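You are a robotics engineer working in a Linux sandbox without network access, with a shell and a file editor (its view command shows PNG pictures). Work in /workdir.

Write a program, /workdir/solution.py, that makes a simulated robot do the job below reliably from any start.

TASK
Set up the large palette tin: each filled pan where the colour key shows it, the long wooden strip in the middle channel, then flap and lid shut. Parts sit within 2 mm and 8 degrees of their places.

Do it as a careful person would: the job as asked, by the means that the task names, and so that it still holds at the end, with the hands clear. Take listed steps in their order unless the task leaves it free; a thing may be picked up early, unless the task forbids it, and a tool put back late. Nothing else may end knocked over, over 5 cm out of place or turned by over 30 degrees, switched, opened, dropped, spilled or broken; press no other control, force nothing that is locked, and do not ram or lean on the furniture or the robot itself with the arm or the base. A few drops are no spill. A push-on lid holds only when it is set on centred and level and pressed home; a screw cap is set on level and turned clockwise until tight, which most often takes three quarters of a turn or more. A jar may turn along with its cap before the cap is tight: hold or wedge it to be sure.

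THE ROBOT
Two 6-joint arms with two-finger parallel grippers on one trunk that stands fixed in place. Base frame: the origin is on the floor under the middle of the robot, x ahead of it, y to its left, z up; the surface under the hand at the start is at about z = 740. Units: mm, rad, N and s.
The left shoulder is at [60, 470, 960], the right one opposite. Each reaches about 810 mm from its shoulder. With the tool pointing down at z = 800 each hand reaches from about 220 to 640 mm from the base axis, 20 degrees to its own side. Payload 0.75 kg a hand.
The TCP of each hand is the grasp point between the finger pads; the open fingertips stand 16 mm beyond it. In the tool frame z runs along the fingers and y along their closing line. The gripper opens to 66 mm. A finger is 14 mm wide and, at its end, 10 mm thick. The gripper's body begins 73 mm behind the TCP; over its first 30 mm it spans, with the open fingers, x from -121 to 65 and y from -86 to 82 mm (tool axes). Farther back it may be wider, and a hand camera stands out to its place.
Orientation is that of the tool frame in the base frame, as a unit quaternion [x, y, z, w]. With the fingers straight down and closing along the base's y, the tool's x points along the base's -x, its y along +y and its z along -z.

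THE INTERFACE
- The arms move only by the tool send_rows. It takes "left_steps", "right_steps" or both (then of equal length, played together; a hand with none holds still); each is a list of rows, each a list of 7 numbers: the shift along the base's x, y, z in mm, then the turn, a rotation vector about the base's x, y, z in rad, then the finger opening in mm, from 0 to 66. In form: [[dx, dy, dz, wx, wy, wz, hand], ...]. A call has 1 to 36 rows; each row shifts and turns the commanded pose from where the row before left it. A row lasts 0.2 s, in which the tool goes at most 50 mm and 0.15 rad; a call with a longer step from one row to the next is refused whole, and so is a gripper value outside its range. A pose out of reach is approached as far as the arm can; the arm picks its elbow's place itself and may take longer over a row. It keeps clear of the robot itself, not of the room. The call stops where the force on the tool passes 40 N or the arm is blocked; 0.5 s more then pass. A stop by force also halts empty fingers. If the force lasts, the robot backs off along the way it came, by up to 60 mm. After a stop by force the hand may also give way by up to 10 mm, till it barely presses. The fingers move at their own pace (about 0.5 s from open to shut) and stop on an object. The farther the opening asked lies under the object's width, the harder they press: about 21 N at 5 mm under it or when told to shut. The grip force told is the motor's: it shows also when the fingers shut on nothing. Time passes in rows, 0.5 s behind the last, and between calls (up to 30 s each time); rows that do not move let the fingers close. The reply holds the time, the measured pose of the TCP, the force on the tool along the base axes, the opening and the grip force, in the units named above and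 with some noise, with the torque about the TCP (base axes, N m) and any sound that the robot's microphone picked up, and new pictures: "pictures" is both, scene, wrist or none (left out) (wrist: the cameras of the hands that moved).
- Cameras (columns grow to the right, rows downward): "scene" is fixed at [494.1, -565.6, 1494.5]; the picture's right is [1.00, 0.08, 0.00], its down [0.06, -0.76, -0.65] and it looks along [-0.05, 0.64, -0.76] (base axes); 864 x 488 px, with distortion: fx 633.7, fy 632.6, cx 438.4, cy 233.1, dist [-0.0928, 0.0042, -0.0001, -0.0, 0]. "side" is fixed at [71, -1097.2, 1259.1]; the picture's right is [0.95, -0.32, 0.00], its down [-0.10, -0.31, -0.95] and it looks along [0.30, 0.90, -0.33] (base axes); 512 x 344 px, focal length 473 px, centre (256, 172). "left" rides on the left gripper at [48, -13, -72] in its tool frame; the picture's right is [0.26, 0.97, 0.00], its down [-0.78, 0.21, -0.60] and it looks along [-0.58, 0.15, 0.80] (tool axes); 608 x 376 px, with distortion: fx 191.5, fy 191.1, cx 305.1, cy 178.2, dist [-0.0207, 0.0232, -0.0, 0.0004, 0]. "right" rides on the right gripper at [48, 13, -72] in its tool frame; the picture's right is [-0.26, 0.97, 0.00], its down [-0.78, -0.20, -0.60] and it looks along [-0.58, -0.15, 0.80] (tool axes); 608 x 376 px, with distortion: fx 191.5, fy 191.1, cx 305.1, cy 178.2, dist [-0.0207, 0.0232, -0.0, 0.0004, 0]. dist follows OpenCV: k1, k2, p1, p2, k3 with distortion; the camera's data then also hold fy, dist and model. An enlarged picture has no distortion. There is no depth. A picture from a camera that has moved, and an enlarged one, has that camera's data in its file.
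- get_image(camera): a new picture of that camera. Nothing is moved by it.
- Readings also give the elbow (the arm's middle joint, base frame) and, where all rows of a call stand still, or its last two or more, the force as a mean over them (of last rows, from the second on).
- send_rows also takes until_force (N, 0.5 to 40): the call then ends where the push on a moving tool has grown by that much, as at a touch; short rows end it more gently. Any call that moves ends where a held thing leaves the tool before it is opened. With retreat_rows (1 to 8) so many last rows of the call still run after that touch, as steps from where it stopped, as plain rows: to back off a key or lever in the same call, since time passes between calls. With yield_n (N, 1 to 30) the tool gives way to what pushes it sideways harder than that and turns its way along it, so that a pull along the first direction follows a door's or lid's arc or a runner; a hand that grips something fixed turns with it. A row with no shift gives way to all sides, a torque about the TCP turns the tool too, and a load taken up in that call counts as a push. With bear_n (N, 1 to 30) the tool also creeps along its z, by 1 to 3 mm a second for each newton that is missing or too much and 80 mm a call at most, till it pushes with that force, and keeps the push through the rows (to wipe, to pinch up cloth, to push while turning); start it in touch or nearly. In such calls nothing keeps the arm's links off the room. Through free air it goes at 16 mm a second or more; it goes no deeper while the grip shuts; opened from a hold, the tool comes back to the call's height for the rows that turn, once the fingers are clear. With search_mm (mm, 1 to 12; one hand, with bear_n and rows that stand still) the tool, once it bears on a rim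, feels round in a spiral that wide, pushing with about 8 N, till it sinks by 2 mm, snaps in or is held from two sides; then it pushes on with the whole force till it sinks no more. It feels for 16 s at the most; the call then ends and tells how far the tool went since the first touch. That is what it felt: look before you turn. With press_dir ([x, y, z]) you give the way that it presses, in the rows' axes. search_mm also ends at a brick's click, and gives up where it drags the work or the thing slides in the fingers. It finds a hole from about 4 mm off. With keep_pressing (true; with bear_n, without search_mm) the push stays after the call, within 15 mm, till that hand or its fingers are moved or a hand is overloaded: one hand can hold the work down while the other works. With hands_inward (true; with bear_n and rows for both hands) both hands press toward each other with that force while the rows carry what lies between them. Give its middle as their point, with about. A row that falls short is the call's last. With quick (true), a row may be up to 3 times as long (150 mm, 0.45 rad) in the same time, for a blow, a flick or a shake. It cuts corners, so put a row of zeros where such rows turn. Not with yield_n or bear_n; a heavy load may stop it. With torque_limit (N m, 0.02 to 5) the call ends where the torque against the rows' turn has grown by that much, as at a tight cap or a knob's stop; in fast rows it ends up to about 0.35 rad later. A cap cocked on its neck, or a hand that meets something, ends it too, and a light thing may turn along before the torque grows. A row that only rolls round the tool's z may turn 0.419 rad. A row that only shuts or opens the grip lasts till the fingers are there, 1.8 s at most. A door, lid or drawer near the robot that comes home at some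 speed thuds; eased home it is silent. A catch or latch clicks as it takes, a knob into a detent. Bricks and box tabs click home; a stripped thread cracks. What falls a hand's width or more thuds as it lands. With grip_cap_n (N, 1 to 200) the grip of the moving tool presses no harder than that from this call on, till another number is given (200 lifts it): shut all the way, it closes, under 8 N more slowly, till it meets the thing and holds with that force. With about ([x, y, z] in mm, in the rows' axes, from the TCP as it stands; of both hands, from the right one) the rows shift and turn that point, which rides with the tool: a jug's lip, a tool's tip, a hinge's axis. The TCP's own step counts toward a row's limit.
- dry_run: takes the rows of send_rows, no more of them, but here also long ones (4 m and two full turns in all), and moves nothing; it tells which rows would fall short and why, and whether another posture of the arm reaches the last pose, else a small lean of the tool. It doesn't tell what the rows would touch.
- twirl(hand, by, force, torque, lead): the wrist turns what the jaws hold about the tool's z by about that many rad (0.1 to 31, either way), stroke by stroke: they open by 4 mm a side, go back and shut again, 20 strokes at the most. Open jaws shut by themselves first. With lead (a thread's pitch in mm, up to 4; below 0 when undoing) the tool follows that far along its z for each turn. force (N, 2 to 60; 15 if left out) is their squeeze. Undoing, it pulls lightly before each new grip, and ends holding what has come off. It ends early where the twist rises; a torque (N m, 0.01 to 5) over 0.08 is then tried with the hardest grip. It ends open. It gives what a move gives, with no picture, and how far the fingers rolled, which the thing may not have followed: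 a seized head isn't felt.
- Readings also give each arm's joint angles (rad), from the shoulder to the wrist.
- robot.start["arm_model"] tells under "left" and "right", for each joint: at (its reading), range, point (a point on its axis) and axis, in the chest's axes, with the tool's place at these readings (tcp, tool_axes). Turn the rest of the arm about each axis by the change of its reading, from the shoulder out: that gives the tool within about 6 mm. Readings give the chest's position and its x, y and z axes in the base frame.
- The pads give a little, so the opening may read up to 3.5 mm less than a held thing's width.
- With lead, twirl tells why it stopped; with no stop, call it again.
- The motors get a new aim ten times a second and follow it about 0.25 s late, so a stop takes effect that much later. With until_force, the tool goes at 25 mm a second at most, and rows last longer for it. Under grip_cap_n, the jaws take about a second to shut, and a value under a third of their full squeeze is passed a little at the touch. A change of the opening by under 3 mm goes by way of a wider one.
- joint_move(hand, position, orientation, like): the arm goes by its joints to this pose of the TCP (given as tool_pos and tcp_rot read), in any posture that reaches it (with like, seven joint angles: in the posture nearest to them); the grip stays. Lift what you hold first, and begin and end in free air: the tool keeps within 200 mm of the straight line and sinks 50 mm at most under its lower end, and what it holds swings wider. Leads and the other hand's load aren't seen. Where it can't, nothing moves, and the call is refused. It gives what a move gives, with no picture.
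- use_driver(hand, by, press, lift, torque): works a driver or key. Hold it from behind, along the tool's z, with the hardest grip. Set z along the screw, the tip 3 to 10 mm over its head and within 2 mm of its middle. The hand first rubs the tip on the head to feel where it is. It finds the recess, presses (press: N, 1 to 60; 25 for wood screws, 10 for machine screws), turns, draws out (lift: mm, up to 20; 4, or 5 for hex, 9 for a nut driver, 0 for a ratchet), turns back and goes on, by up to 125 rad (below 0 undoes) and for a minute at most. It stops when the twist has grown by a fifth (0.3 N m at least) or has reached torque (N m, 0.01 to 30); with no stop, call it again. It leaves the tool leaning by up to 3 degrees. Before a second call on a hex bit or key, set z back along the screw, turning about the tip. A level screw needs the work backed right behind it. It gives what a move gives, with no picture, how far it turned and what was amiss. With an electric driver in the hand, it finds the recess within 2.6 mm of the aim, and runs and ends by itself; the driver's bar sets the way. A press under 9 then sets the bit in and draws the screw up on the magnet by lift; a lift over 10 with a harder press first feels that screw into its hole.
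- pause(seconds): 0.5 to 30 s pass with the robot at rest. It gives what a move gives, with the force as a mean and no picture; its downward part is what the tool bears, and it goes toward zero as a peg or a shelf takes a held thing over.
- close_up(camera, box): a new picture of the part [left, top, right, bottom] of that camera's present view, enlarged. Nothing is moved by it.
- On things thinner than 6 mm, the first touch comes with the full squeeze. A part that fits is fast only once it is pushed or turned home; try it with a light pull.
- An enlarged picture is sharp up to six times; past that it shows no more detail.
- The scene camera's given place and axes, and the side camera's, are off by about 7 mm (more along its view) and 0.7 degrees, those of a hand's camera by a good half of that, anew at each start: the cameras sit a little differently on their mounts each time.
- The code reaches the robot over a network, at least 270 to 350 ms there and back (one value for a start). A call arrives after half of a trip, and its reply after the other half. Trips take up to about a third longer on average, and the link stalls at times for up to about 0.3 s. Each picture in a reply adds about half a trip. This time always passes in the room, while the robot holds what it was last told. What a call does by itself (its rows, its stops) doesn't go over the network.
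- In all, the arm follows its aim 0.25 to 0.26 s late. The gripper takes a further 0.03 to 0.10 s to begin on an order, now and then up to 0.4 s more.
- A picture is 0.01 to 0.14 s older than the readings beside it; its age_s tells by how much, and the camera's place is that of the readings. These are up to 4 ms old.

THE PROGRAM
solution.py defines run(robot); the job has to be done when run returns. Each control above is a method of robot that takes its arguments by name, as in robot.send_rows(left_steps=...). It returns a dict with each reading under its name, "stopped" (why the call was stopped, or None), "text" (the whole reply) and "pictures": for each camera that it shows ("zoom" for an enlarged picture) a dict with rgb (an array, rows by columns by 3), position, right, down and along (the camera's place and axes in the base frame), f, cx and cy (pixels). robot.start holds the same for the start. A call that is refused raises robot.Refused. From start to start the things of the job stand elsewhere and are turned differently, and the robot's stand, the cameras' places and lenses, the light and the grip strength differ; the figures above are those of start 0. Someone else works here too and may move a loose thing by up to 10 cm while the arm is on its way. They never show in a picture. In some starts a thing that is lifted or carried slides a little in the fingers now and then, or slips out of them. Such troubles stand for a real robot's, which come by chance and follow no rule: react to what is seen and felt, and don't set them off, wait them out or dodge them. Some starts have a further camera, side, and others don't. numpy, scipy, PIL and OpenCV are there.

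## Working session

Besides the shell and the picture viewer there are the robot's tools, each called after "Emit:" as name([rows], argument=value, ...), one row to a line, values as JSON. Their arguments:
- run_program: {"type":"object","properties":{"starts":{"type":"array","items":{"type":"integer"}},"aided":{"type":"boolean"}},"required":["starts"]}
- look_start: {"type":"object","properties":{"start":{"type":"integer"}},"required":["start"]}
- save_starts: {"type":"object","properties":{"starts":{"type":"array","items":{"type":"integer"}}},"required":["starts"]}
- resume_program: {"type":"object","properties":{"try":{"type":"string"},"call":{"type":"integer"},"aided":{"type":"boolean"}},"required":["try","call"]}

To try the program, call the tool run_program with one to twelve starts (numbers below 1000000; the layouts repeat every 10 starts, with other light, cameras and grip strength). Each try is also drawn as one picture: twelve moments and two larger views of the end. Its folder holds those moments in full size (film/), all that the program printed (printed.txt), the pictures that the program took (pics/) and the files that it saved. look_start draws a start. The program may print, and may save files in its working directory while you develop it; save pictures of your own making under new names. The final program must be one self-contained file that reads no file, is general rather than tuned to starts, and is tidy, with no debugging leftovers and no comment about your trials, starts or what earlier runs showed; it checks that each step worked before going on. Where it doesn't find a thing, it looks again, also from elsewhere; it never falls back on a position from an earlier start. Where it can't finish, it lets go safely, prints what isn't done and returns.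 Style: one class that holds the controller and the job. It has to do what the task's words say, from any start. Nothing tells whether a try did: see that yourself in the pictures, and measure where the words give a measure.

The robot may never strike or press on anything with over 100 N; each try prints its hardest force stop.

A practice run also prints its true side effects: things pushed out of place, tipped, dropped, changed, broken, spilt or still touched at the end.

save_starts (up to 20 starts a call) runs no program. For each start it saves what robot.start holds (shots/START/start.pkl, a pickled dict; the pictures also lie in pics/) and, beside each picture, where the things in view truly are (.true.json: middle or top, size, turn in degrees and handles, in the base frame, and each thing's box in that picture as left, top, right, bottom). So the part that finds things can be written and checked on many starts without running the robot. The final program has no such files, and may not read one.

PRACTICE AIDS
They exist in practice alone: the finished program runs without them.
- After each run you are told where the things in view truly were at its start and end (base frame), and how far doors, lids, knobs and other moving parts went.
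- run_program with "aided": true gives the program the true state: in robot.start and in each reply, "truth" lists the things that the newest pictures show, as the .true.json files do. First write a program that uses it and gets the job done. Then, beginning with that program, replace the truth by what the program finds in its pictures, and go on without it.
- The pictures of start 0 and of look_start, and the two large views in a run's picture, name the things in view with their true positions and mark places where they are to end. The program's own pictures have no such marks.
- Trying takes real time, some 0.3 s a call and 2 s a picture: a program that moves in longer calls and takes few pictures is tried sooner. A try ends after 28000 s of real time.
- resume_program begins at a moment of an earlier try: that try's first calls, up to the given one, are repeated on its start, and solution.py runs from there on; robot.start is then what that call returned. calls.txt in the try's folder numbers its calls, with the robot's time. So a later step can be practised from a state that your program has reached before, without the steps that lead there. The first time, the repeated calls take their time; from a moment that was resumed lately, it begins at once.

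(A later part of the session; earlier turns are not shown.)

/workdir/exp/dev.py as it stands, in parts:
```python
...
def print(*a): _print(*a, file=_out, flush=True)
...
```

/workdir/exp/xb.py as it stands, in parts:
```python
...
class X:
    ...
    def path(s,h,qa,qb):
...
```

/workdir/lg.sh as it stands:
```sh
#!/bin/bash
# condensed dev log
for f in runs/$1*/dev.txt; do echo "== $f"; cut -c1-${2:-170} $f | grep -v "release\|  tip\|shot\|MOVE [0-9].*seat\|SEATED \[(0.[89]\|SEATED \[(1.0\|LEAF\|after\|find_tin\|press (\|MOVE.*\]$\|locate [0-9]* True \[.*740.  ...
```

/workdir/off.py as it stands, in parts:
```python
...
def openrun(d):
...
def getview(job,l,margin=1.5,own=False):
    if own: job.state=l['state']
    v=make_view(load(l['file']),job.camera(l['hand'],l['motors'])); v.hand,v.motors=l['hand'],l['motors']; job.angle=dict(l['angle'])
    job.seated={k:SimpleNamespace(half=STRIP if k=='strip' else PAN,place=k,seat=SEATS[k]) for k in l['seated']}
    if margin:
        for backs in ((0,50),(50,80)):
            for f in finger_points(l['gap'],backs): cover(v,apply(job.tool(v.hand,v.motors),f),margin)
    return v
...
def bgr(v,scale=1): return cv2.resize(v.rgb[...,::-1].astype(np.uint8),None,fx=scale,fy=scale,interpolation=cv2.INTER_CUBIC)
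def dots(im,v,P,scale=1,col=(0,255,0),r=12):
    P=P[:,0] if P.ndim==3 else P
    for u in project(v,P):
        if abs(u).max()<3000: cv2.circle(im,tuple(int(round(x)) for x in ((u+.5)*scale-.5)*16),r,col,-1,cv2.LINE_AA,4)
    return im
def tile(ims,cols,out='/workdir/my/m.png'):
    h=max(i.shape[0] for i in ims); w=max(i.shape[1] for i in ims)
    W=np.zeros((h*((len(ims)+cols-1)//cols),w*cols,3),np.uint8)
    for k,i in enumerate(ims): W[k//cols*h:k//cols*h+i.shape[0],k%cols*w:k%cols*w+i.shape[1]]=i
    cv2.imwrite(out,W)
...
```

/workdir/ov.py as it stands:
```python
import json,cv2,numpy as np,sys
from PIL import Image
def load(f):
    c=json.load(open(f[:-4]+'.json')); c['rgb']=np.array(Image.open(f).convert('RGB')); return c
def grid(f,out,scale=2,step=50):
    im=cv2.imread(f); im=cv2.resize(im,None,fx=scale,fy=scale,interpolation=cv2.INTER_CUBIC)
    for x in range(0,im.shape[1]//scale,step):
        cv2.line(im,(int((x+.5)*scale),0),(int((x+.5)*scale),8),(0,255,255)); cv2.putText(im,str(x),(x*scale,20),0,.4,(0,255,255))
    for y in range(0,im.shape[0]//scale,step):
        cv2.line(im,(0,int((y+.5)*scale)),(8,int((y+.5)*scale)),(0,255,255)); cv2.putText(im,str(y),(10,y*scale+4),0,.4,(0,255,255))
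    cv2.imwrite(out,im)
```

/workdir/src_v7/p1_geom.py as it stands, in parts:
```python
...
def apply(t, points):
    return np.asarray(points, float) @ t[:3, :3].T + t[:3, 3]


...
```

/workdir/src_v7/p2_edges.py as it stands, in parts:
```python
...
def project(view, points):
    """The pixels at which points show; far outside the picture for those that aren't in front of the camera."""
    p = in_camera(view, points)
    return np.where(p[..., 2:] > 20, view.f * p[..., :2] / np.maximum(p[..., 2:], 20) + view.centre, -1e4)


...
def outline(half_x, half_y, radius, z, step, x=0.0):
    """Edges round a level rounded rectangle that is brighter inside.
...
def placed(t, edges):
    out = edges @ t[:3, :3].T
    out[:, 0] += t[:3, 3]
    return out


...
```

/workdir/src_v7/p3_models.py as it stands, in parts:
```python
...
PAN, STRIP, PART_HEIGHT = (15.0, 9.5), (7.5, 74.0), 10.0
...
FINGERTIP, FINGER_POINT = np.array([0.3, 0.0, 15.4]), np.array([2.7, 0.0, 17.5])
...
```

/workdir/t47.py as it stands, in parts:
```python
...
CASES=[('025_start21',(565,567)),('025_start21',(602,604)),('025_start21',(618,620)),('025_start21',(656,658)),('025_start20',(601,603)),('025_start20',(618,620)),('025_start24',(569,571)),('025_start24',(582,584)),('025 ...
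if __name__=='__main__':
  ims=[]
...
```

Emit:
run_program(starts=[104,106,108,109,101,102])

```text
start 104: the program ran to its end; ended at 2377 s after 967 calls; force stops 0; side effects: none; picture: runs/034_start104/film.png
truly, at the start (base frame, mm): large palette tin middle [420.0, -55.0, 748.0], turned -90.0 degrees; filled pan middle [270.0, 103.0, 745.0], turned 103.0 degrees; filled pan middle [386.0, -179.0, 745.0], turned -88.0 degrees; filled pan middle [430.0, 148.0, 745.0], turned 91.0 degrees; filled pan middle [269.0, -197.0, 745.0], turned -144.0 degrees; filled pan middle [514.0, -182.0, 745.0], turned -64.0 degrees; filled pan middle [448.0, -216.0, 745.0], turned 159.0 degrees; filled pan middle [287.0, -37.0, 745.0], turned -121.0 degrees; filled pan middle [488.0, 142.0, 745.0], turned 94.0 degrees; filled pan middle [587.0, -153.0, 745.0], turned -53.0 degrees; filled pan middle [573.0, -238.0, 745.0], turned -27.0 degrees; filled pan middle [333.0, -135.0, 745.0], turned 144.0 degrees; filled pan middle [306.0, -246.0, 745.0], turned 72.0 degrees; filled pan middle [243.0, -279.0, 745.0], turned 98.0 degrees; filled pan middle [602.0, -15.0, 745.0], turned -67.0 degrees; long wooden strip middle [516.0, 63.0, 745.0], turned 0.0 degrees
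truly, at the end (base frame, mm): large palette tin middle [423.0, -50.0, 748.0], turned -93.0 degrees; filled pan middle [451.0, 13.0, 748.0], turned -93.0 degrees; filled pan middle [449.0, -8.0, 748.0], turned 87.0 degrees; filled pan middle [449.0, -30.0, 748.0], turned 87.0 degrees; filled pan middle [448.0, -52.0, 748.0], turned 87.0 degrees; filled pan middle [447.0, -73.0, 748.0], turned 87.0 degrees; filled pan middle [446.0, -95.0, 748.0], turned 87.0 degrees; filled pan middle [400.0, 16.0, 748.0], turned 87.0 degrees; filled pan middle [399.0, -6.0, 748.0], turned -93.0 degrees; filled pan middle [399.0, -28.0, 748.0], turned -93.0 degrees; filled pan middle [398.0, -49.0, 748.0], turned 87.0 degrees; filled pan middle [397.0, -71.0, 748.0], turned -93.0 degrees; filled pan middle [395.0, -92.0, 748.0], turned 87.0 degrees; filled pan middle [394.0, -114.0, 748.0], turned -93.0 degrees; long wooden strip middle [422.0, -51.0, 748.0], turned -93.0 degrees; thumb nut middle [295.0, -353.0, 746.0], turned -90.0 degrees

start 106: the program ran to its end; ended at 1510 s after 637 calls; force stops 0; side effects: none; picture: runs/034_start106/film.png
truly, at the start (base frame, mm): large palette tin middle [442.0, 56.0, 748.0], turned -95.0 degrees; filled pan middle [277.0, 28.0, 745.0], turned -87.0 degrees; filled pan middle [278.0, -75.0, 745.0], turned -13.0 degrees; filled pan middle [566.0, 209.0, 745.0], turned -47.0 degrees; filled pan middle [322.0, 142.0, 745.0], turned -12.0 degrees; filled pan middle [339.0, -20.0, 745.0], turned -119.0 degrees; filled pan middle [385.0, -74.0, 745.0], turned 21.0 degrees; filled pan middle [451.0, 228.0, 745.0], turned -34.0 degrees; filled pan middle [312.0, 220.0, 745.0], turned -101.0 degrees;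 filled pan middle [386.0, 229.0, 745.0], turned 47.0 degrees; filled pan middle [451.0, -101.0, 745.0], turned 121.0 degrees; filled pan middle [330.0, -124.0, 745.0], turned -117.0 degrees; filled pan middle [508.0, -105.0, 745.0], turned -161.0 degrees; filled pan middle [389.0, -143.0, 745.0], turned -63.0 degrees; filled pan middle [559.0, -71.0, 745.0], turned 62.0 degrees; long wooden strip middle [451.0, 171.0, 745.0], turned 2.0 degrees
truly, at the end (base frame, mm): large palette tin middle [450.0, 56.0, 748.0], turned -94.0 degrees; filled pan middle [480.0, 118.0, 748.0], turned -94.0 degrees; filled pan middle [479.0, 97.0, 748.0], turned 86.0 degrees; filled pan middle [477.0, 75.0, 748.0], turned -94.0 degrees; filled pan middle [476.0, 54.0, 748.0], turned -94.0 degrees; filled pan middle [473.0, 11.0, 748.0], turned 86.0 degrees; filled pan middle [471.0, -11.0, 748.0], turned 86.0 degrees; filled pan middle [430.0, 122.0, 748.0], turned -94.0 degrees; filled pan middle [428.0, 100.0, 748.0], turned 86.0 degrees; filled pan middle [427.0, 79.0, 748.0], turned 86.0 degrees; filled pan middle [425.0, 57.0, 748.0], turned -94.0 degrees; filled pan middle [424.0, 36.0, 748.0], turned -94.0 degrees; filled pan middle [422.0, 14.0, 748.0], turned 86.0 degrees; filled pan middle [421.0, -7.0, 748.0], turned 86.0 degrees; long wooden strip middle [450.0, 55.0, 748.0], turned -94.0 degrees; thumb nut middle [295.0, -365.0, 746.0], turned -90.0 degrees

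start 108: the program ran to its end; ended at 1731 s after 690 calls; force stops 0; side effects: none; picture: runs/034_start108/film.png
truly, at the start (base frame, mm): large palette tin middle [427.0, -39.0, 748.0], turned -177.0 degrees; filled pan middle [374.0, 121.0, 745.0], turned 163.0 degrees; filled pan middle [296.0, -251.0, 745.0], turned 2.0 degrees; filled pan middle [583.0, 13.0, 745.0], turned 82.0 degrees; filled pan middle [256.0, -191.0, 745.0], turned -131.0 degrees; filled pan middle [446.0, -208.0, 745.0], turned -77.0 degrees; filled pan middle [599.0, -68.0, 745.0], turned -96.0 degrees; filled pan middle [289.0, -38.0, 745.0], turned 91.0 degrees; filled pan middle [535.0, -154.0, 745.0], turned -124.0 degrees; filled pan middle [586.0, -169.0, 745.0], turned -66.0 degrees; filled pan middle [365.0, -228.0, 745.0], turned 36.0 degrees; filled pan middle [309.0, -134.0, 745.0], turned -123.0 degrees; filled pan middle [249.0, -129.0, 745.0], turned 170.0 degrees; filled pan middle [322.0, 125.0, 745.0], turned 58.0 degrees; long wooden strip middle [500.0, 89.0, 745.0], turned -23.0 degrees; large tin lid middle [433.0, -144.0, 750.0], turned to 179.4 degrees (shut 0.0, open 180.0)
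truly, at the end (base frame, mm): large palette tin middle [452.0, -34.0, 748.0], turned 176.0 degrees; filled pan middle [515.0, -64.0, 748.0], turned -4.0 degrees; filled pan middle [493.0, -62.0, 748.0], turned 176.0 degrees; filled pan middle [472.0, -61.0, 748.0], turned 176.0 degrees; filled pan middle [450.0, -59.0, 748.0], turned 176.0 degrees; filled pan middle [429.0, -57.0, 748.0], turned 176.0 degrees; filled pan middle [407.0, -56.0, 748.0], turned -4.0 degrees; filled pan middle [518.0, -14.0, 748.0], turned -4.0 degrees; filled pan middle [497.0, -12.0, 748.0], turned -4.0 degrees; filled pan middle [475.0, -11.0, 748.0], turned -4.0 degrees; filled pan middle [454.0, -9.0, 748.0], turned 176.0 degrees; filled pan middle [432.0, -8.0, 748.0], turned -4.0 degrees; filled pan middle [410.0, -7.0, 748.0], turned -4.0 degrees; filled pan middle [389.0, -5.0, 748.0], turned -4.0 degrees; long wooden strip middle [452.0, -34.0, 748.0], turned -4.0 degrees; thumb nut middle [295.0, -353.0, 746.0], turned -90.0 degrees
truly, parts that move: large tin lid turns from 0 (shut) to 180 (open) degrees: 179.4 at the start, -0 to 180 on the way, -0 at the end; large tin flap turns from 0 (shut) to 180 (open) degrees: 180 at the start, -0 to 180 on the way, -0 at the end

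start 109: the program ran to its end; ended at 1392 s after 576 calls; force stops 0; side effects: none; picture: runs/034_start109/film.png
truly, at the start (base frame, mm): large palette tin middle [412.0, -52.0, 748.0], turned -91.0 degrees; filled pan middle [271.0, 55.0, 745.0], turned -98.0 degrees; filled pan middle [596.0, -188.0, 745.0], turned 167.0 degrees; filled pan middle [477.0, 142.0, 745.0], turned -92.0 degrees; filled pan middle [353.0, -199.0, 745.0], turned -68.0 degrees; filled pan middle [587.0, -19.0, 745.0], turned -1.0 degrees; filled pan middle [347.0, 157.0, 745.0], turned 88.0 degrees; filled pan middle [253.0, -8.0, 745.0], turned 35.0 degrees; filled pan middle [411.0, -198.0, 745.0], turned -86.0 degrees; filled pan middle [289.0, -169.0, 745.0], turned 158.0 degrees; filled pan middle [476.0, -183.0, 745.0], turned 20.0 degrees; filled pan middle [529.0, -178.0, 745.0], turned 89.0 degrees; filled pan middle [591.0, 121.0, 745.0], turned -59.0 degrees; long wooden strip middle [507.0, 70.0, 745.0], turned -3.0 degrees; thumb nut middle [295.0, -297.0, 746.0], turned -90.0 degrees; large tin flap middle [315.0, -50.0, 757.0], turned to 180.0 degrees (shut 0.0, open 180.0)
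truly, at the end (base frame, mm): large palette tin middle [415.0, -48.0, 748.0], turned -92.0 degrees; filled pan middle [442.0, 16.0, 748.0], turned 88.0 degrees; filled pan middle [441.0, -6.0, 748.0], turned 88.0 degrees; filled pan middle [441.0, -27.0, 748.0], turned -92.0 degrees; filled pan middle [440.0, -71.0, 748.0], turned -92.0 degrees; filled pan middle [439.0, -92.0, 748.0], turned 88.0 degrees; filled pan middle [438.0, -114.0, 748.0], turned 88.0 degrees; filled pan middle [392.0, -4.0, 748.0], turned -92.0 degrees; filled pan middle [390.0, -26.0, 748.0], turned -92.0 degrees; filled pan middle [390.0, -47.0, 748.0], turned 88.0 degrees; filled pan middle [390.0, -69.0, 748.0], turned -92.0 degrees; filled pan middle [389.0, -91.0, 748.0], turned 88.0 degrees; filled pan middle [388.0, -112.0, 748.0], turned -92.0 degrees; long wooden strip middle [415.0, -48.0, 748.0], turned -92.0 degrees; thumb nut middle [295.0, -353.0, 746.0], turned -90.0 degrees; thumb nut middle [295.0, -297.0, 746.0], turned -90.0 degrees
truly, parts that move: large tin flap turns from 0 (shut) to 180 (open) degrees: 180 at the start, -0 to 180 on the way, -0 at the end; large tin lid turns from 0 (shut) to 180 (open) degrees: 180 at the start, -0 to 180 on the way, -0 at the end

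start 101: the program ran to its end; ended at 1359 s after 564 calls; force stops 0; side effects: none; picture: runs/034_start101/film.png
truly, at the start (base frame, mm): large palette tin middle [441.0, -44.0, 748.0], turned -92.0 degrees; filled pan middle [294.0, 110.0, 745.0], turned 21.0 degrees; filled pan middle [405.0, -226.0, 745.0], turned -54.0 degrees; filled pan middle [351.0, 126.0, 745.0], turned 15.0 degrees; filled pan middle [245.0, -230.0, 745.0], turned 121.0 degrees; filled pan middle [552.0, -144.0, 745.0], turned -86.0 degrees; filled pan middle [511.0, -222.0, 745.0], turned -52.0 degrees; filled pan middle [268.0, -1.0, 745.0], turned -105.0 degrees; filled pan middle [320.0, 36.0, 745.0], turned -84.0 degrees; filled pan middle [305.0, -96.0, 745.0], turned 161.0 degrees; filled pan middle [390.0, -165.0, 745.0], turned -177.0 degrees; filled pan middle [520.0, 145.0, 745.0], turned 134.0 degrees; filled pan middle [338.0, -154.0, 745.0], turned 113.0 degrees; filled pan middle [452.0, 112.0, 745.0], turned 77.0 degrees; long wooden strip middle [490.0, 68.0, 745.0], turned -3.0 degrees; large tin flap middle [344.0, -41.0, 757.0], turned to 180.0 degrees (shut 0.0, open 180.0)
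truly, at the end (base frame, mm): large palette tin middle [443.0, -36.0, 748.0], turned -93.0 degrees; filled pan middle [471.0, 27.0, 748.0], turned 87.0 degrees; filled pan middle [471.0, 5.0, 748.0], turned 88.0 degrees; filled pan middle [469.0, -16.0, 748.0], turned 87.0 degrees; filled pan middle [468.0, -38.0, 748.0], turned -93.0 degrees; filled pan middle [467.0, -59.0, 748.0], turned -93.0 degrees; filled pan middle [466.0, -81.0, 748.0], turned 88.0 degrees; filled pan middle [421.0, 29.0, 748.0], turned 87.0 degrees; filled pan middle [420.0, 8.0, 748.0], turned 87.0 degrees; filled pan middle [418.0, -35.0, 748.0], turned -93.0 degrees; filled pan middle [417.0, -57.0, 748.0], turned 87.0 degrees; filled pan middle [415.0, -78.0, 748.0], turned 87.0 degrees; filled pan middle [415.0, -100.0, 748.0], turned 87.0 degrees; long wooden strip middle [443.0, -37.0, 748.0], turned -93.0 degrees; thumb nut middle [295.0, -353.0, 746.0], turned -90.0 degrees; thumb nut middle [295.0, -297.0, 746.0], turned -90.0 degrees
truly, parts that move: large tin flap turns from 0 (shut) to 180 (open) degrees: 180 at the start, -0 to 180 on the way, -0 at the end; large tin lid turns from 0 (shut) to 180 (open) degrees: 180 at the start, -0 to 180 on the way, -0 at the end

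start 102: the program ran to its end; ended at 1190 s after 536 calls; force stops 0; side effects: none; picture: runs/034_start102/film.png
truly, at the start (base frame, mm): large palette tin middle [424.0, -168.0, 748.0], turned -89.0 degrees; filled pan middle [344.0, -22.0, 745.0], turned 112.0 degrees; filled pan middle [370.0, -296.0, 745.0], turned -70.0 degrees; filled pan middle [277.0, 28.0, 745.0], turned 69.0 degrees; filled pan middle [303.0, -272.0, 745.0], turned -88.0 degrees; filled pan middle [459.0, -327.0, 745.0], turned -68.0 degrees; filled pan middle [570.0, -327.0, 745.0], turned 132.0 degrees; filled pan middle [247.0, -24.0, 745.0], turned -73.0 degrees; filled pan middle [391.0, 34.0, 745.0], turned 9.0 degrees; filled pan middle [591.0, -279.0, 745.0], turned 180.0 degrees; filled pan middle [310.0, -323.0, 745.0], turned -91.0 degrees; filled pan middle [259.0, -226.0, 745.0], turned 137.0 degrees; filled pan middle [475.0, 42.0, 745.0], turned -135.0 degrees; filled pan middle [540.0, -274.0, 745.0], turned 102.0 degrees; filled pan middle [586.0, 7.0, 745.0], turned 8.0 degrees; long wooden strip middle [495.0, -44.0, 745.0], turned 5.0 degrees
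truly, at the end (base frame, mm): large palette tin middle [413.0, -157.0, 748.0], turned -94.0 degrees; filled pan middle [442.0, -94.0, 748.0], turned 86.0 degrees; filled pan middle [441.0, -116.0, 748.0], turned -94.0 degrees; filled pan middle [440.0, -137.0, 748.0], turned 86.0 degrees; filled pan middle [438.0, -159.0, 748.0], turned -94.0 degrees; filled pan middle [437.0, -181.0, 748.0], turned -94.0 degrees; filled pan middle [436.0, -202.0, 748.0], turned 86.0 degrees; filled pan middle [434.0, -224.0, 748.0], turned 86.0 degrees; filled pan middle [393.0, -91.0, 748.0], turned 87.0 degrees; filled pan middle [391.0, -113.0, 748.0], turned 86.0 degrees; filled pan middle [390.0, -134.0, 748.0], turned -94.0 degrees; filled pan middle [389.0, -156.0, 748.0], turned 86.0 degrees; filled pan middle [387.0, -177.0, 748.0], turned -94.0 degrees; filled pan middle [386.0, -199.0, 748.0], turned 86.0 degrees; filled pan middle [385.0, -220.0, 748.0], turned -94.0 degrees; long wooden strip middle [414.0, -158.0, 748.0], turned -94.0 degrees
```

```bash
cd /workdir; ./lg.sh 034_start104 150 | tail -n +4 | head -120
```

```text
[206s #91]   refit None [(0.99, 326)]
[206s #91]   pick failed 31.0
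[213s #95]   locate 11 False False [(0.0, 0)]
[263s #114] SURVEY 11 [2, 9, 11, 7, 10, 4, 'strip', 0, 1, 5, 6] foot 638.0 dt [3, 7, 8, 7, 11, 2, False, 11, 2, 2, 3]
[431s #184]   locate 7 True SEATED [(0.63, 207)]
[466s #196]   hold [0.2 0.5 0.3] [ 3.3 -7.7  1.6]
[569s #239]   hold [ 0.4 -0.8  0.5] [-3.7 -6.7 -1.4]
[696s #297] DRAG 1 [ 592.  -144.4  740. ] ('right', 1, 0.4) c 0.6 [-21.2 -21.2   0. ]
[776s #331] DRAG 6 [604.   -5.6 740. ] ('right', 2, 0.68) c 2.6 [ 17.2 -41.6   0. ]
[784s #333]   refit [ 4.8 -2.8 -0. ] [(0.89, 135)]
[917s #388]   locate 6 True SEATED [(0.67, 221)]
[957s #401]   NEW STAND [426.  -45.9  -2.8] [0.1 3.5]
[957s #401]   see_leaf flap 90 (0.96, 270)
[1012s #426] SURVEY 3 [3, 13, 'strip'] foot 642.0 dt [2, 7, False]
[1142s #472]   see_leaf flap 0 (0.92, 264)
[1238s #516] MOVE strip [518.   70.5 740. ] left w 15.0 lean -14 x 37 gap 27.0 c 1.7 seat
[1250s #519]   refit [ 2.  -0.6 -0.2] [(0.74, 102)]
[1277s #529]   hold [-0.5  5.2  1.4] [-8.9  5.2  1.5]
[1314s #543]   settle failed
[1314s #543]   PUT ASIDE True
[1319s #545]   hold [-0.1  2.   4.5] [-8.   0.1  0.2]
[1339s #554]   locate strip True [332.8  75.1 740. ] [(0.67, 269)]
[1339s #554] MOVE strip [332.8  75.1 740. ] left w 15.0 lean -20 x 24 gap 27.0 c 1.7 seat
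[1346s #556]   refit [-0.1 -0.1  0.3] [(0.75, 103)]
[1363s #564]   hold [-0.7  0.4 -1. ] [-11.7   4.2   2.8]
[1382s #573]   hold [-0.5  3.3  2. ] [-6.2  1.7 -0.3]
[1416s #588]   hold [0.  3.  4.5] [-12.2   0.1   0.2]
  !! call 589 send_rows None time: 1419.3 | left_tool_pos: [399.5, -16.4, 800.6] | left_tcp_rot: [-0.644, 0.758, 0.012, 0.101] | left_ft_force: [3.7, 
  !! call 590 send_rows None time: 1420.7 | left_tool_pos: [398.9, -13.9, 830.3] | left_tcp_rot: [-0.65, 0.753, 0.015, 0.101] | left_ft_force: [-3.2, 
[1422s #591]   settle failed
[1422s #591]   PUT ASIDE True
[1456s #603]   locate strip True [338.7  69.8 740. ] [(0.7, 322)]
[1456s #603] MOVE strip [338.7  69.8 740. ] left w 15.0 lean -7 x 29 gap 27.0 c 2.2 seat
[1462s #605]   refit [0.2 0.9 0.1] [(0.75, 89)]
[1477s #612]   hold [-0.3  0.   0.9] [-11.    5.7   2.6]
[1517s #626]   settle failed
[1517s #626]   PUT ASIDE True
[1528s #629]   hold [-0.6 -0.4  4. ] [-11.    0.6  -0.6]
[1549s #638]   locate strip True [325.2  73.3 740. ] [(0.64, 278)]
[1549s #638] MOVE strip [325.2  73.3 740. ] left w 15.0 lean -14 x 37 gap 27.0 c 2.7 seat
[1556s #640]   refit [ 1.6 -0.   0.1] [(0.75, 89)]
[1573s #648]   hold [-0.3  6.6  0.8] [-8.5  5.9  2.5]
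[1614s #667]   hold [-0.6  1.2  4.4] [-8.2  0.4 -0.9]
[1655s #681]   settle failed
[1655s #681]   PUT ASIDE True
[1665s #684]   hold [-0.4  3.6  2.9] [-9.5  0.6 -0.6]
[1687s #693]   locate strip True [340.2  70.2 740. ] [(0.68, 325)]
[1737s #712] SURVEY 1 ['strip'] foot 638.0 dt [False]
[1737s #712] MOVE strip [341.6  71.5 740. ] left w 15.0 lean 0 x 52 gap 27.0 c 2.7 seat
[1748s #715]   refit [-0.6 -0.9  0.1] [(0.75, 81)]
[1800s #737]   settle failed
[1800s #737]   PUT ASIDE True
[1805s #739]   hold [0.3 6.2 3.9] [-9.2  6.5  2.3]
[1825s #748]   locate strip True [303.1 119.8 740. ] [(0.74, 329)]
[1825s #748] MOVE strip [303.1 119.8 740. ] left w 15.0 lean -20 x 24 gap 27.0 c 2.7 seat
[1831s #750]   refit [-0.7 -0.4  0.1] [(0.75, 101)]
[1852s #760]   hold [-0.9  0.3 -0.9] [-11.1   5.8   2.6]
[1871s #770]   hold [-0.   3.5  2.5] [-6.6 -0.  -0. ]
[1884s #777]   hold [-0.5 -3.3  6.1] [-14.5  -0.3  -0.4]
  !! call 778 send_rows None time: 1888.2 | left_tool_pos: [392.7, 2.8, 778.7] | left_tcp_rot: [-0.651, 0.748, 0.055, 0.12] | left_ft_force: [8.8, -15
[1891s #780]   settle failed
[1891s #780]   PUT ASIDE True
[1902s #783]   hold [0.2 2.4 5.8] [-11.    1.1  -0.1]
[1926s #793]   locate strip True [325.  124.2 740. ] [(0.83, 397)]
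[1926s #793] MOVE strip [325.  124.2 740. ] left w 15.0 lean 26 x 32 gap 27.0 c 3.0 seat
[1954s #804]   hold [ 0.1 -3.5  2.2] [-0.2  8.7  0.2]
[1954s #804]   travel failed [426.5 -75.1 788.6]
[1954s #804]   PUT ASIDE True
[1982s #815]   locate strip True [305.8 116.9 740. ] [(0.69, 305)]
[1982s #815] MOVE strip [305.8 116.9 740. ] left w 15.0 lean -7 x 40 gap 27.0 c 3.0 seat
[1988s #817]   refit [-1.  0.  0.] [(0.74, 96)]
[2003s #825]   hold [ 0.3 -2.6  3.4] [-0.4  5.6 -0.1]
[2081s #859]   locate strip True [0.1 5.  2.6] [ 2.2 -2.7 -0. ] [(0.86, 328)]
[2154s #882] SURVEY 1 ['strip'] foot 642.0 dt [False]
[2154s #882] DRAG strip [425.2 -40.2 744.9] ('right', 0, 0.12) c 0.1 [ -1.4 -12.    0. ]
[2208s #904]   locate 6 True SEATED [(0.74, 243)]
[2208s #904] ALL_SIT True
[2260s #922]   NEW STAND [424.2 -45.9  -1. ] [-0.4 -2.2]
[2260s #922]   see_leaf flap 84 (0.93, 274)
  ~ call 930 ['heard: thud']
[2290s #933]   see_leaf flap 180 (0.97, 285)
[2320s #945]   see_leaf lid 94 (1.0, 125)
  ~ call 953 ['heard: click']
The tin is filled and shut.
[2376s #967] DONE
```

```bash
cd /workdir && grep -A22 "^\[1339s #554\] MOVE" runs/034_start104/dev.txt | cut -c1-330 | head -12; python3 - <<'EOF'
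import pickle
L=pickle.load(open(f'/workdir/runs/034_start104/log.pkl','rb'))['log']
print([e['n'] for e in L if 515<e['n']<605])
EOF
sed -n 583,592p runs/034_start104/calls.txt | cut -c1-200
```

```text
[1339s #554] MOVE strip [332.8  75.1 740. ] left w 15.0 lean -20 x 24 gap 27.0 c 1.7 seat
[1346s #556]   refit [-0.1 -0.1  0.3] [(0.75, 103)]
[1363s #564]   hold [-0.7  0.4 -1. ] [-11.7   4.2   2.8]
[1382s #573]   hold [-0.5  3.3  2. ] [-6.2  1.7 -0.3]
[1416s #588]   hold [0.  3.  4.5] [-12.2   0.1   0.2]
  !! call 589 send_rows None time: 1419.3 | left_tool_pos: [399.5, -16.4, 800.6] | left_tcp_rot: [-0.644, 0.758, 0.012, 0.101] | left_ft_force: [3.7, -6.6, -0.2] | left_torque: [-0.11, 0.12, -0.08] | left_finger_gap: 13.8 | left_finger_force: 30.6 | left_joint angles: [1.026, 1.241, 0.0, 0.346, -0.194, 1.611, 2.433] | left_elbow
  !! call 590 send_rows None time: 1420.7 | left_tool_pos: [398.9, -13.9, 830.3] | left_tcp_rot: [-0.65, 0.753, 0.015, 0.101] | left_ft_force: [-3.2, 3.3, -0.2] | left_torque: [-0.09, 0.02, 0.11] | left_finger_gap: 13.8 | left_finger_force: 29.7 | left_joint angles: [1.025, 1.23, 0.0, 0.265, -0.197, 1.705, 2.426] | left_elbow: [
[1422s #591]   settle failed
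[1422s #591]   PUT ASIDE True
[1434s #594]   hold [-0.1 -0.7  1.8] [-2.5  0.5 -0.2]
[1456s #603]   locate strip True [338.7  69.8 740. ] [(0.7, 322)]
[1456s #603] MOVE strip [338.7  69.8 740. ] left w 15.0 lean -7 x 29 gap 27.0 c 2.2 seat
[516, 519, 528, 529, 545, 552, 554, 556, 563, 564, 572, 573, 587, 588, 594, 601, 603]
583 1408.4 s send_rows
584 1410.8 s send_rows
585 1413.3 s send_rows
586 1415.7 s send_rows
587 1416.1 s close_up
588 1417.4 s close_up
589 1419.3 s send_rows
590 1420.7 s send_rows
591 1421.8 s joint_move
592 1430.0 s send_rows
```

```bash
cd /workdir && cat > t61.py <<'EOF'
from off import *
run=sys.argv[1]; ns=list(map(int,sys.argv[2:]))
job,L=openrun(run); ims=[]
for i,l in enumerate(L):
    if l['n'] in ns:
        v=getview(job,l,0,True); im=bgr(v); cv2.putText(im,str(l['n']),(5,20),0,.7,(0,255,255),2); ims.append(im)
        if l['held']:
            tool=job.tool(l['hand'],l['motors']); h=l['held']['half']
            dots(im,v,placed(tool@l['held']['hold'],outline(*h,.5,10,3)),1,(0,255,0),16)
            if L[i+1]['held']: dots(im,v,placed(tool@L[i+1]['held']['hold'],outline(*h,.5,10,3)),1,(0,0,255),16)
tile(ims,2)
EOF
python3 t61.py 034_start104 556 563 564 573 588 594
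```

```text
(no output)
```

View /workdir/my/m.png

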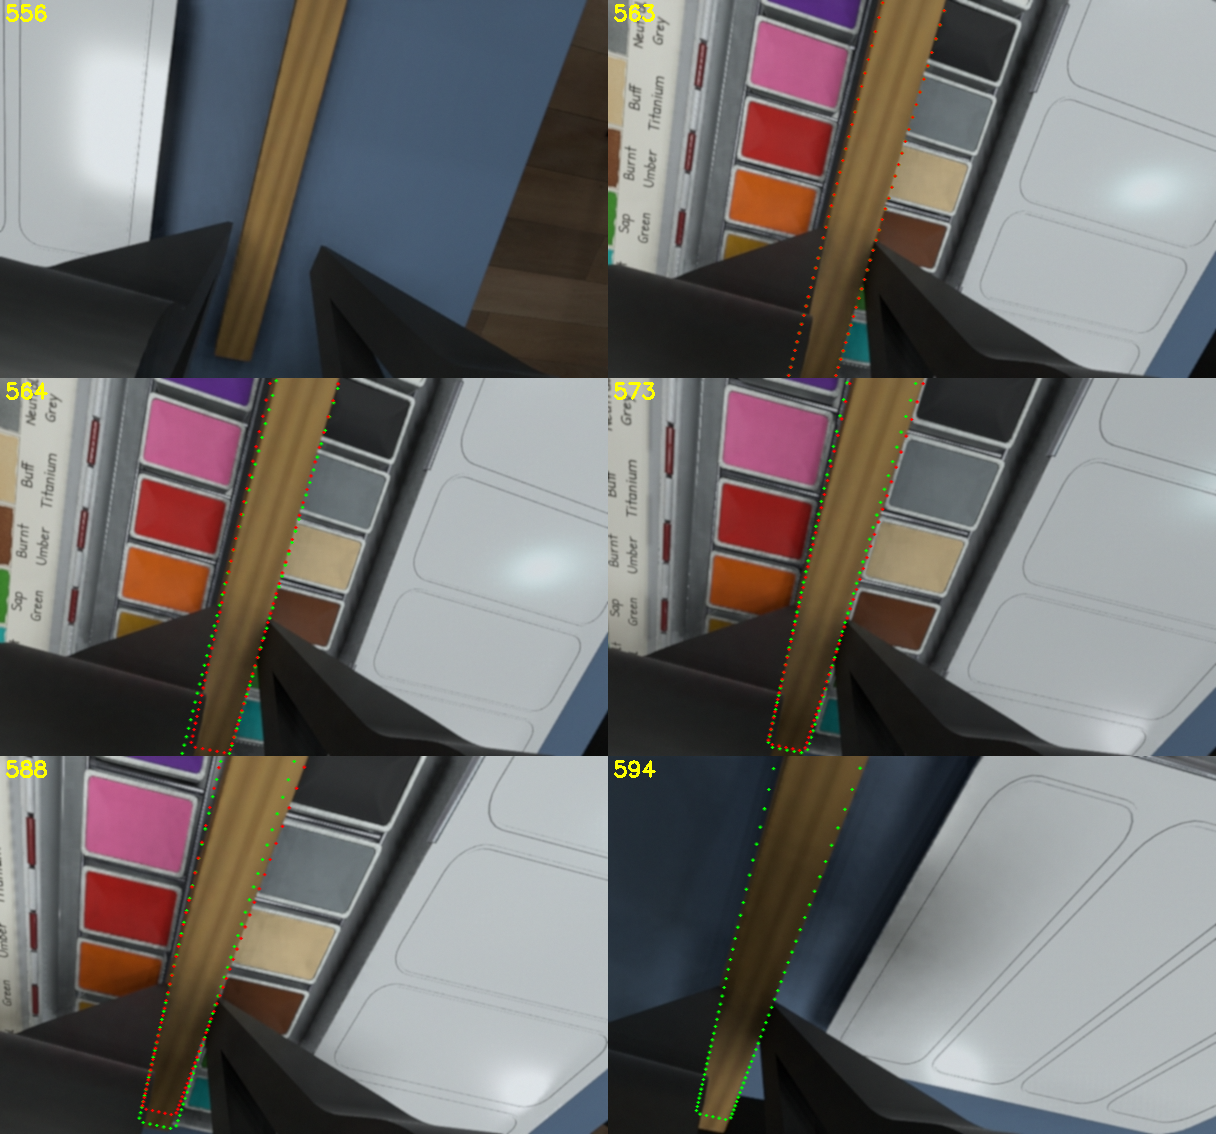

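```bash
cd /workdir && grep -n "^def grip" -A12 src/p3_models.py | head -16; grep -n "^def part_model" -A16 src/p3_models.py; grep -n "^PART_EDGES\|^SHADED_PAN" -A2 src/p3_models.py; for f in runs/02[3-7]*/dev.txt runs/034*/dev.txt; do awk -v f=$f '/MOVE strip/{on=1; printf "%s lean %s x %s:", substr(f,6,12), $(NF-8), $(NF-6)} /MOVE [0-9]/{on=0} on&&/hold/{sub(/.*hold/,""); printf " |%s",$0} on&&/locate strip/{sub(/.*locate strip/,""); print " =>", substr($0,1,34); on=0}' $f | grep -v "^034_start104" | cut -c1-230; done
```

```text
501:def grip(turn, lean, depth, along=0.0):
502-    """A part's pose in the tool frame, for a tool of this heading and lean whose pads reach so deep down it."""
503-    axes = tool_axes(turn, lean)
504-    middle = rz(turn) @ (along + 4 * np.sin(lean), 0, PART_HEIGHT - depth + PAD_HALF_WIDTH * abs(np.sin(lean)))
505-    return inverse(pose(axes, middle - axes @ FINGERTIP))
506-
507-
508-def both_ways(t):
509-    return t, t @ flat_pose(0, 0, 0, np.pi)
510-
511-
512-def straddle(name, way, angle, depth, least_gap, resting):
513-    """The tool's pose in the tin's frame, and its gap, with a leaf's side edge between the open fingers.
--
542:def grips(half, final):
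543-    """Ways to hold a part, the plainest first: to seat it in the tin, or else just to move it.
197:PART_EDGES, SHADED_PAN = {PAN: pan_model(), STRIP: strip_model()}, pan_model(shaded=True)
198-BOX_EDGES = {PAN: box_model(PAN, 1.0, 0.8), STRIP: box_model(STRIP, 2.0)}
199-# The wrong ways in which a part can lie, on its face first.
023_start12/ lean w x lean: | [-0.1 -3.3  0.2] [ 0.3 -0.8  0.1] | [-0.   2.6  0.4] [-0.6  0.  -0. ] =>  True SEATED
025_start20/ lean w x lean: | [0.2 0.3 1.2] [ 0.4  2.2 -0. ] =>  True SEATED [(0.6, 186)]
025_start21/ lean w x lean: | [ 0.1 -3.1  3.6] [-1.4  3.5 -0.4] =>  False False [(0.0, 0)]
025_start23/ lean 15.0 x -20: | [ 0.7 -0.2  0.7] [-0.9  3.2 -0. ] =>  True [361.5  55.9 740. ] [(0.74, 
025_start23/ lean w x lean: | [ 0.  -2.8  0.2] [-1.1 -3.3  0.1] =>  False False [(0.01, 2)]
025_start24/ lean w x lean: | [ 0.1 -2.8  0.3] [-0.7  1.5  0.1] =>  True SEATED [(0.61, 192)]
025_start25/ lean w x lean: | [0.  0.6 1.8] [ 0.6  3.1 -0.1] | [-0.  -3.2 -0.2] [-0.   0.1 -0. ] =>  True SEATED [(0.56, 178)]
026_start31/ lean lean x x: | [-0.1  0.2  1.5] [-1.7  1.8  0.1] =>  True SEATED [(0.98, 345)]
026_start32/ lean lean x x: | [ 0.  -0.3  0.9] [-0.1 -2.8  0. ] =>  True [-2.1 -0.4  2.4] [-0.1 19.5 
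026_start36/ lean lean x x: =>  True [446.8 169.4 740. ] [(0.94, 
026_start36/ lean lean x x: | [-0.4 -0.9  0.3] [ 0.1  3.4 -0.1] | [0.3 0.3 1.1] [-1.   0.1  0.2] =>  True [-0.1  2.   2.7] [ 2.4 -2.5 
026_start38/ lean -14 x 38: | [ 0.6 -3.1  5.2] [-1.   3.8  0.2] =>  True [293.3   2.1 740. ] [(0.9, 3
026_start38/ lean lean x x: | [-0.1  0.   0.4] [-0.2 -2.5 -0.2] =>  True SEATED [(1.0, 339)]
026_start39/ lean lean x x: | [-0.2 -0.   2. ] [-1.4  2.5  0.4] =>  True SEATED [(0.96, 350)]
027_start40/ lean lean x x: | [ 0.1 -0.9  2.1] [-0.6  2.4  0.2] =>  True SEATED [(0.98, 347)]
027_start43/ lean -20 x 46: =>  True [550.3   8.4 740. ] [(0.88, 
027_start43/ lean 38 x -11: | [ 0.2  1.1 -0.3] [ 0.3 -0.2 -0.7] =>  True [355.2   7.1 740. ] [(0.8, 3
027_start43/ lean lean x x: | [ 0.2 -0.6 -0.2] [ 0.2 -3.4  0.5] | [-0.2  0.9  0.2] [-0.9  0.2 -0.3] =>  True [-0.1  2.   2.5] [ 1.8 -1.7 
027_start45/ lean lean x x: | [ 0.  -0.9 -0.3] [ 3.1  2.7 -0. ] =>  True SEATED [(1.0, 368)]
027_start47/ lean lean x x: | [ 0.2 -0.2  3.1] [-1.5  4.2  0.1] =>  True [0.3 2.1 2.6] [ 2.5 -1.7 -0.
034_start101 lean lean x x: | [ 0.6 -1.2  2.7] [-0.8  4.1  0.1] | [-0.  -0.3 -1.1] [ 1.6  0.1 -0. ] =>  True SEATED [(0.9, 319)]
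034_start102 lean lean x x: | [-0.  -0.2  1.6] [-1.4 -4.5 -0.4] | [-0.2  1.1  0.7] [-1.5  0.  -0.2] | [-0.1 -0.8  0.1] [ 0.4 -0.2 -0.1] =>  True SEATED [(0.98, 361)]
034_start106 lean lean x x: | [ 0.2 -1.   1.3] [-0.3  2.6 -0.1] =>  True [0.5 2.7 2.5] [ 2.5 -3.3 -0.
034_start108 lean 43 x -9: =>  True [500.1  93.5 740. ] [(1.0, 4
034_start108 lean -14 x 38: | [ 0.  -1.6  2.7] [ 0.2  2.  -0.2] =>  True [277.4 -84.6 740. ] [(0.9, 4
034_start108 lean lean x x: | [-0.2  0.2  1.5] [-0.4 -3.5 -0.2] | [ 0.5  3.4 -2.8] [ 2.5 -0.4  0.5] | [-0.5  3.   2.5] [-2.3  0.3 -0.5] =>  True [-0.5  5.9  2.8] [1.6 1.2 0.
034_start109 lean lean x x: | [-0.1  0.1  1.1] [-1.2  2.   0.3] =>  True SEATED [(1.0, 357)]
```

```bash
cd /workdir && grep -n "^def strip_model" -A16 src/p3_models.py; cat > t62.py <<'EOF'
from off import *
def cases():
    for run in sorted(glob.glob('runs/02[67]_*')+glob.glob('runs/03[4-9]_*')):
        if not os.path.exists(run+'/log.pkl'): continue
        job,L=openrun(run); first=None
        for i,l in enumerate(L):
            h=l['held']
            if not h or h['half']!=STRIP: first=None; continue
            new=first is None
            if new: first=h['hold']; k=0
            if abs(np.linalg.norm(l['points'][0]-l['points'][1:],axis=1).min()-31)<1 and 'file' in l:
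                yield run[5:],job,l,first,k; k+=1
if __name__=='__main__':
    ims=[]
    for run,job,l,first,k in cases():
        if k==0 and run.startswith('034') and (run!='034_start104' or l['n']<530) and len(ims)<8:
            v=getview(job,l,0,True); tool=job.tool(l['hand'],l['motors']); im=bgr(v,2)
            dots(im,v,placed(tool@first,outline(*STRIP,.5,10,3)),2,(0,255,0),16)
            u=(project(v,apply(tool,[FINGERTIP]))[0]*2).astype(int); im=im[:,max(0,u[0]-170):u[0]+230].copy(); cv2.putText(im,run[-3:]+' %d %s'%(l['n'],l['hand']),(5,20),0,.7,(0,255,255),2); ims.append(im)
    tile(ims,4)
EOF
python3 t62.py
```

```text
132:def strip_model():
133-    """The outline of the strip's top and the foot of the sides that show, more closely set along its ends."""
134-    sides, ends = (np.concatenate([outline(*STRIP, 0.8, 9.9, step), faced(outline(*STRIP, 0.8, 0.1, step), -1)])
135-                   for step in (2.0, 0.7))
136-    return np.concatenate([sides[np.abs(sides[:, 2, 0]) > 0.99], ends[np.abs(ends[:, 2, 1]) > 0.99]])
137-
138-
139-def box_model(half, step, taper=0.0):
140-    """The borders of the six faces of a part whose sides draw in by so much toward its bottom."""
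141-    edges = []
142-    for quarters in ((0, 0, 0), (2, 0, 0), (1, 0, 0), (-1, 0, 0), (0, 1, 0), (0, -1, 0)):
143-        turn = rot(np.multiply(quarters, np.pi / 2))
144-        x, y, z = (*half, PART_HEIGHT / 2) @ np.abs(turn)
145-        edges.append(placed(pose(turn, (0, 0, PART_HEIGHT / 2)), outline(x - 0.15, y - 0.15, 1.2, z - 0.15, step)))
146-    edges = straight(np.concatenate(edges))
147-    edges[:, 0, :2] *= 1 - taper * (1 - edges[:, 0, 2:] / PART_HEIGHT) / half
148-    edges[:, 2:, 2] += taper / PART_HEIGHT * np.linalg.norm(edges[:, 2:, :2], axis=2) * (1, -1)
```

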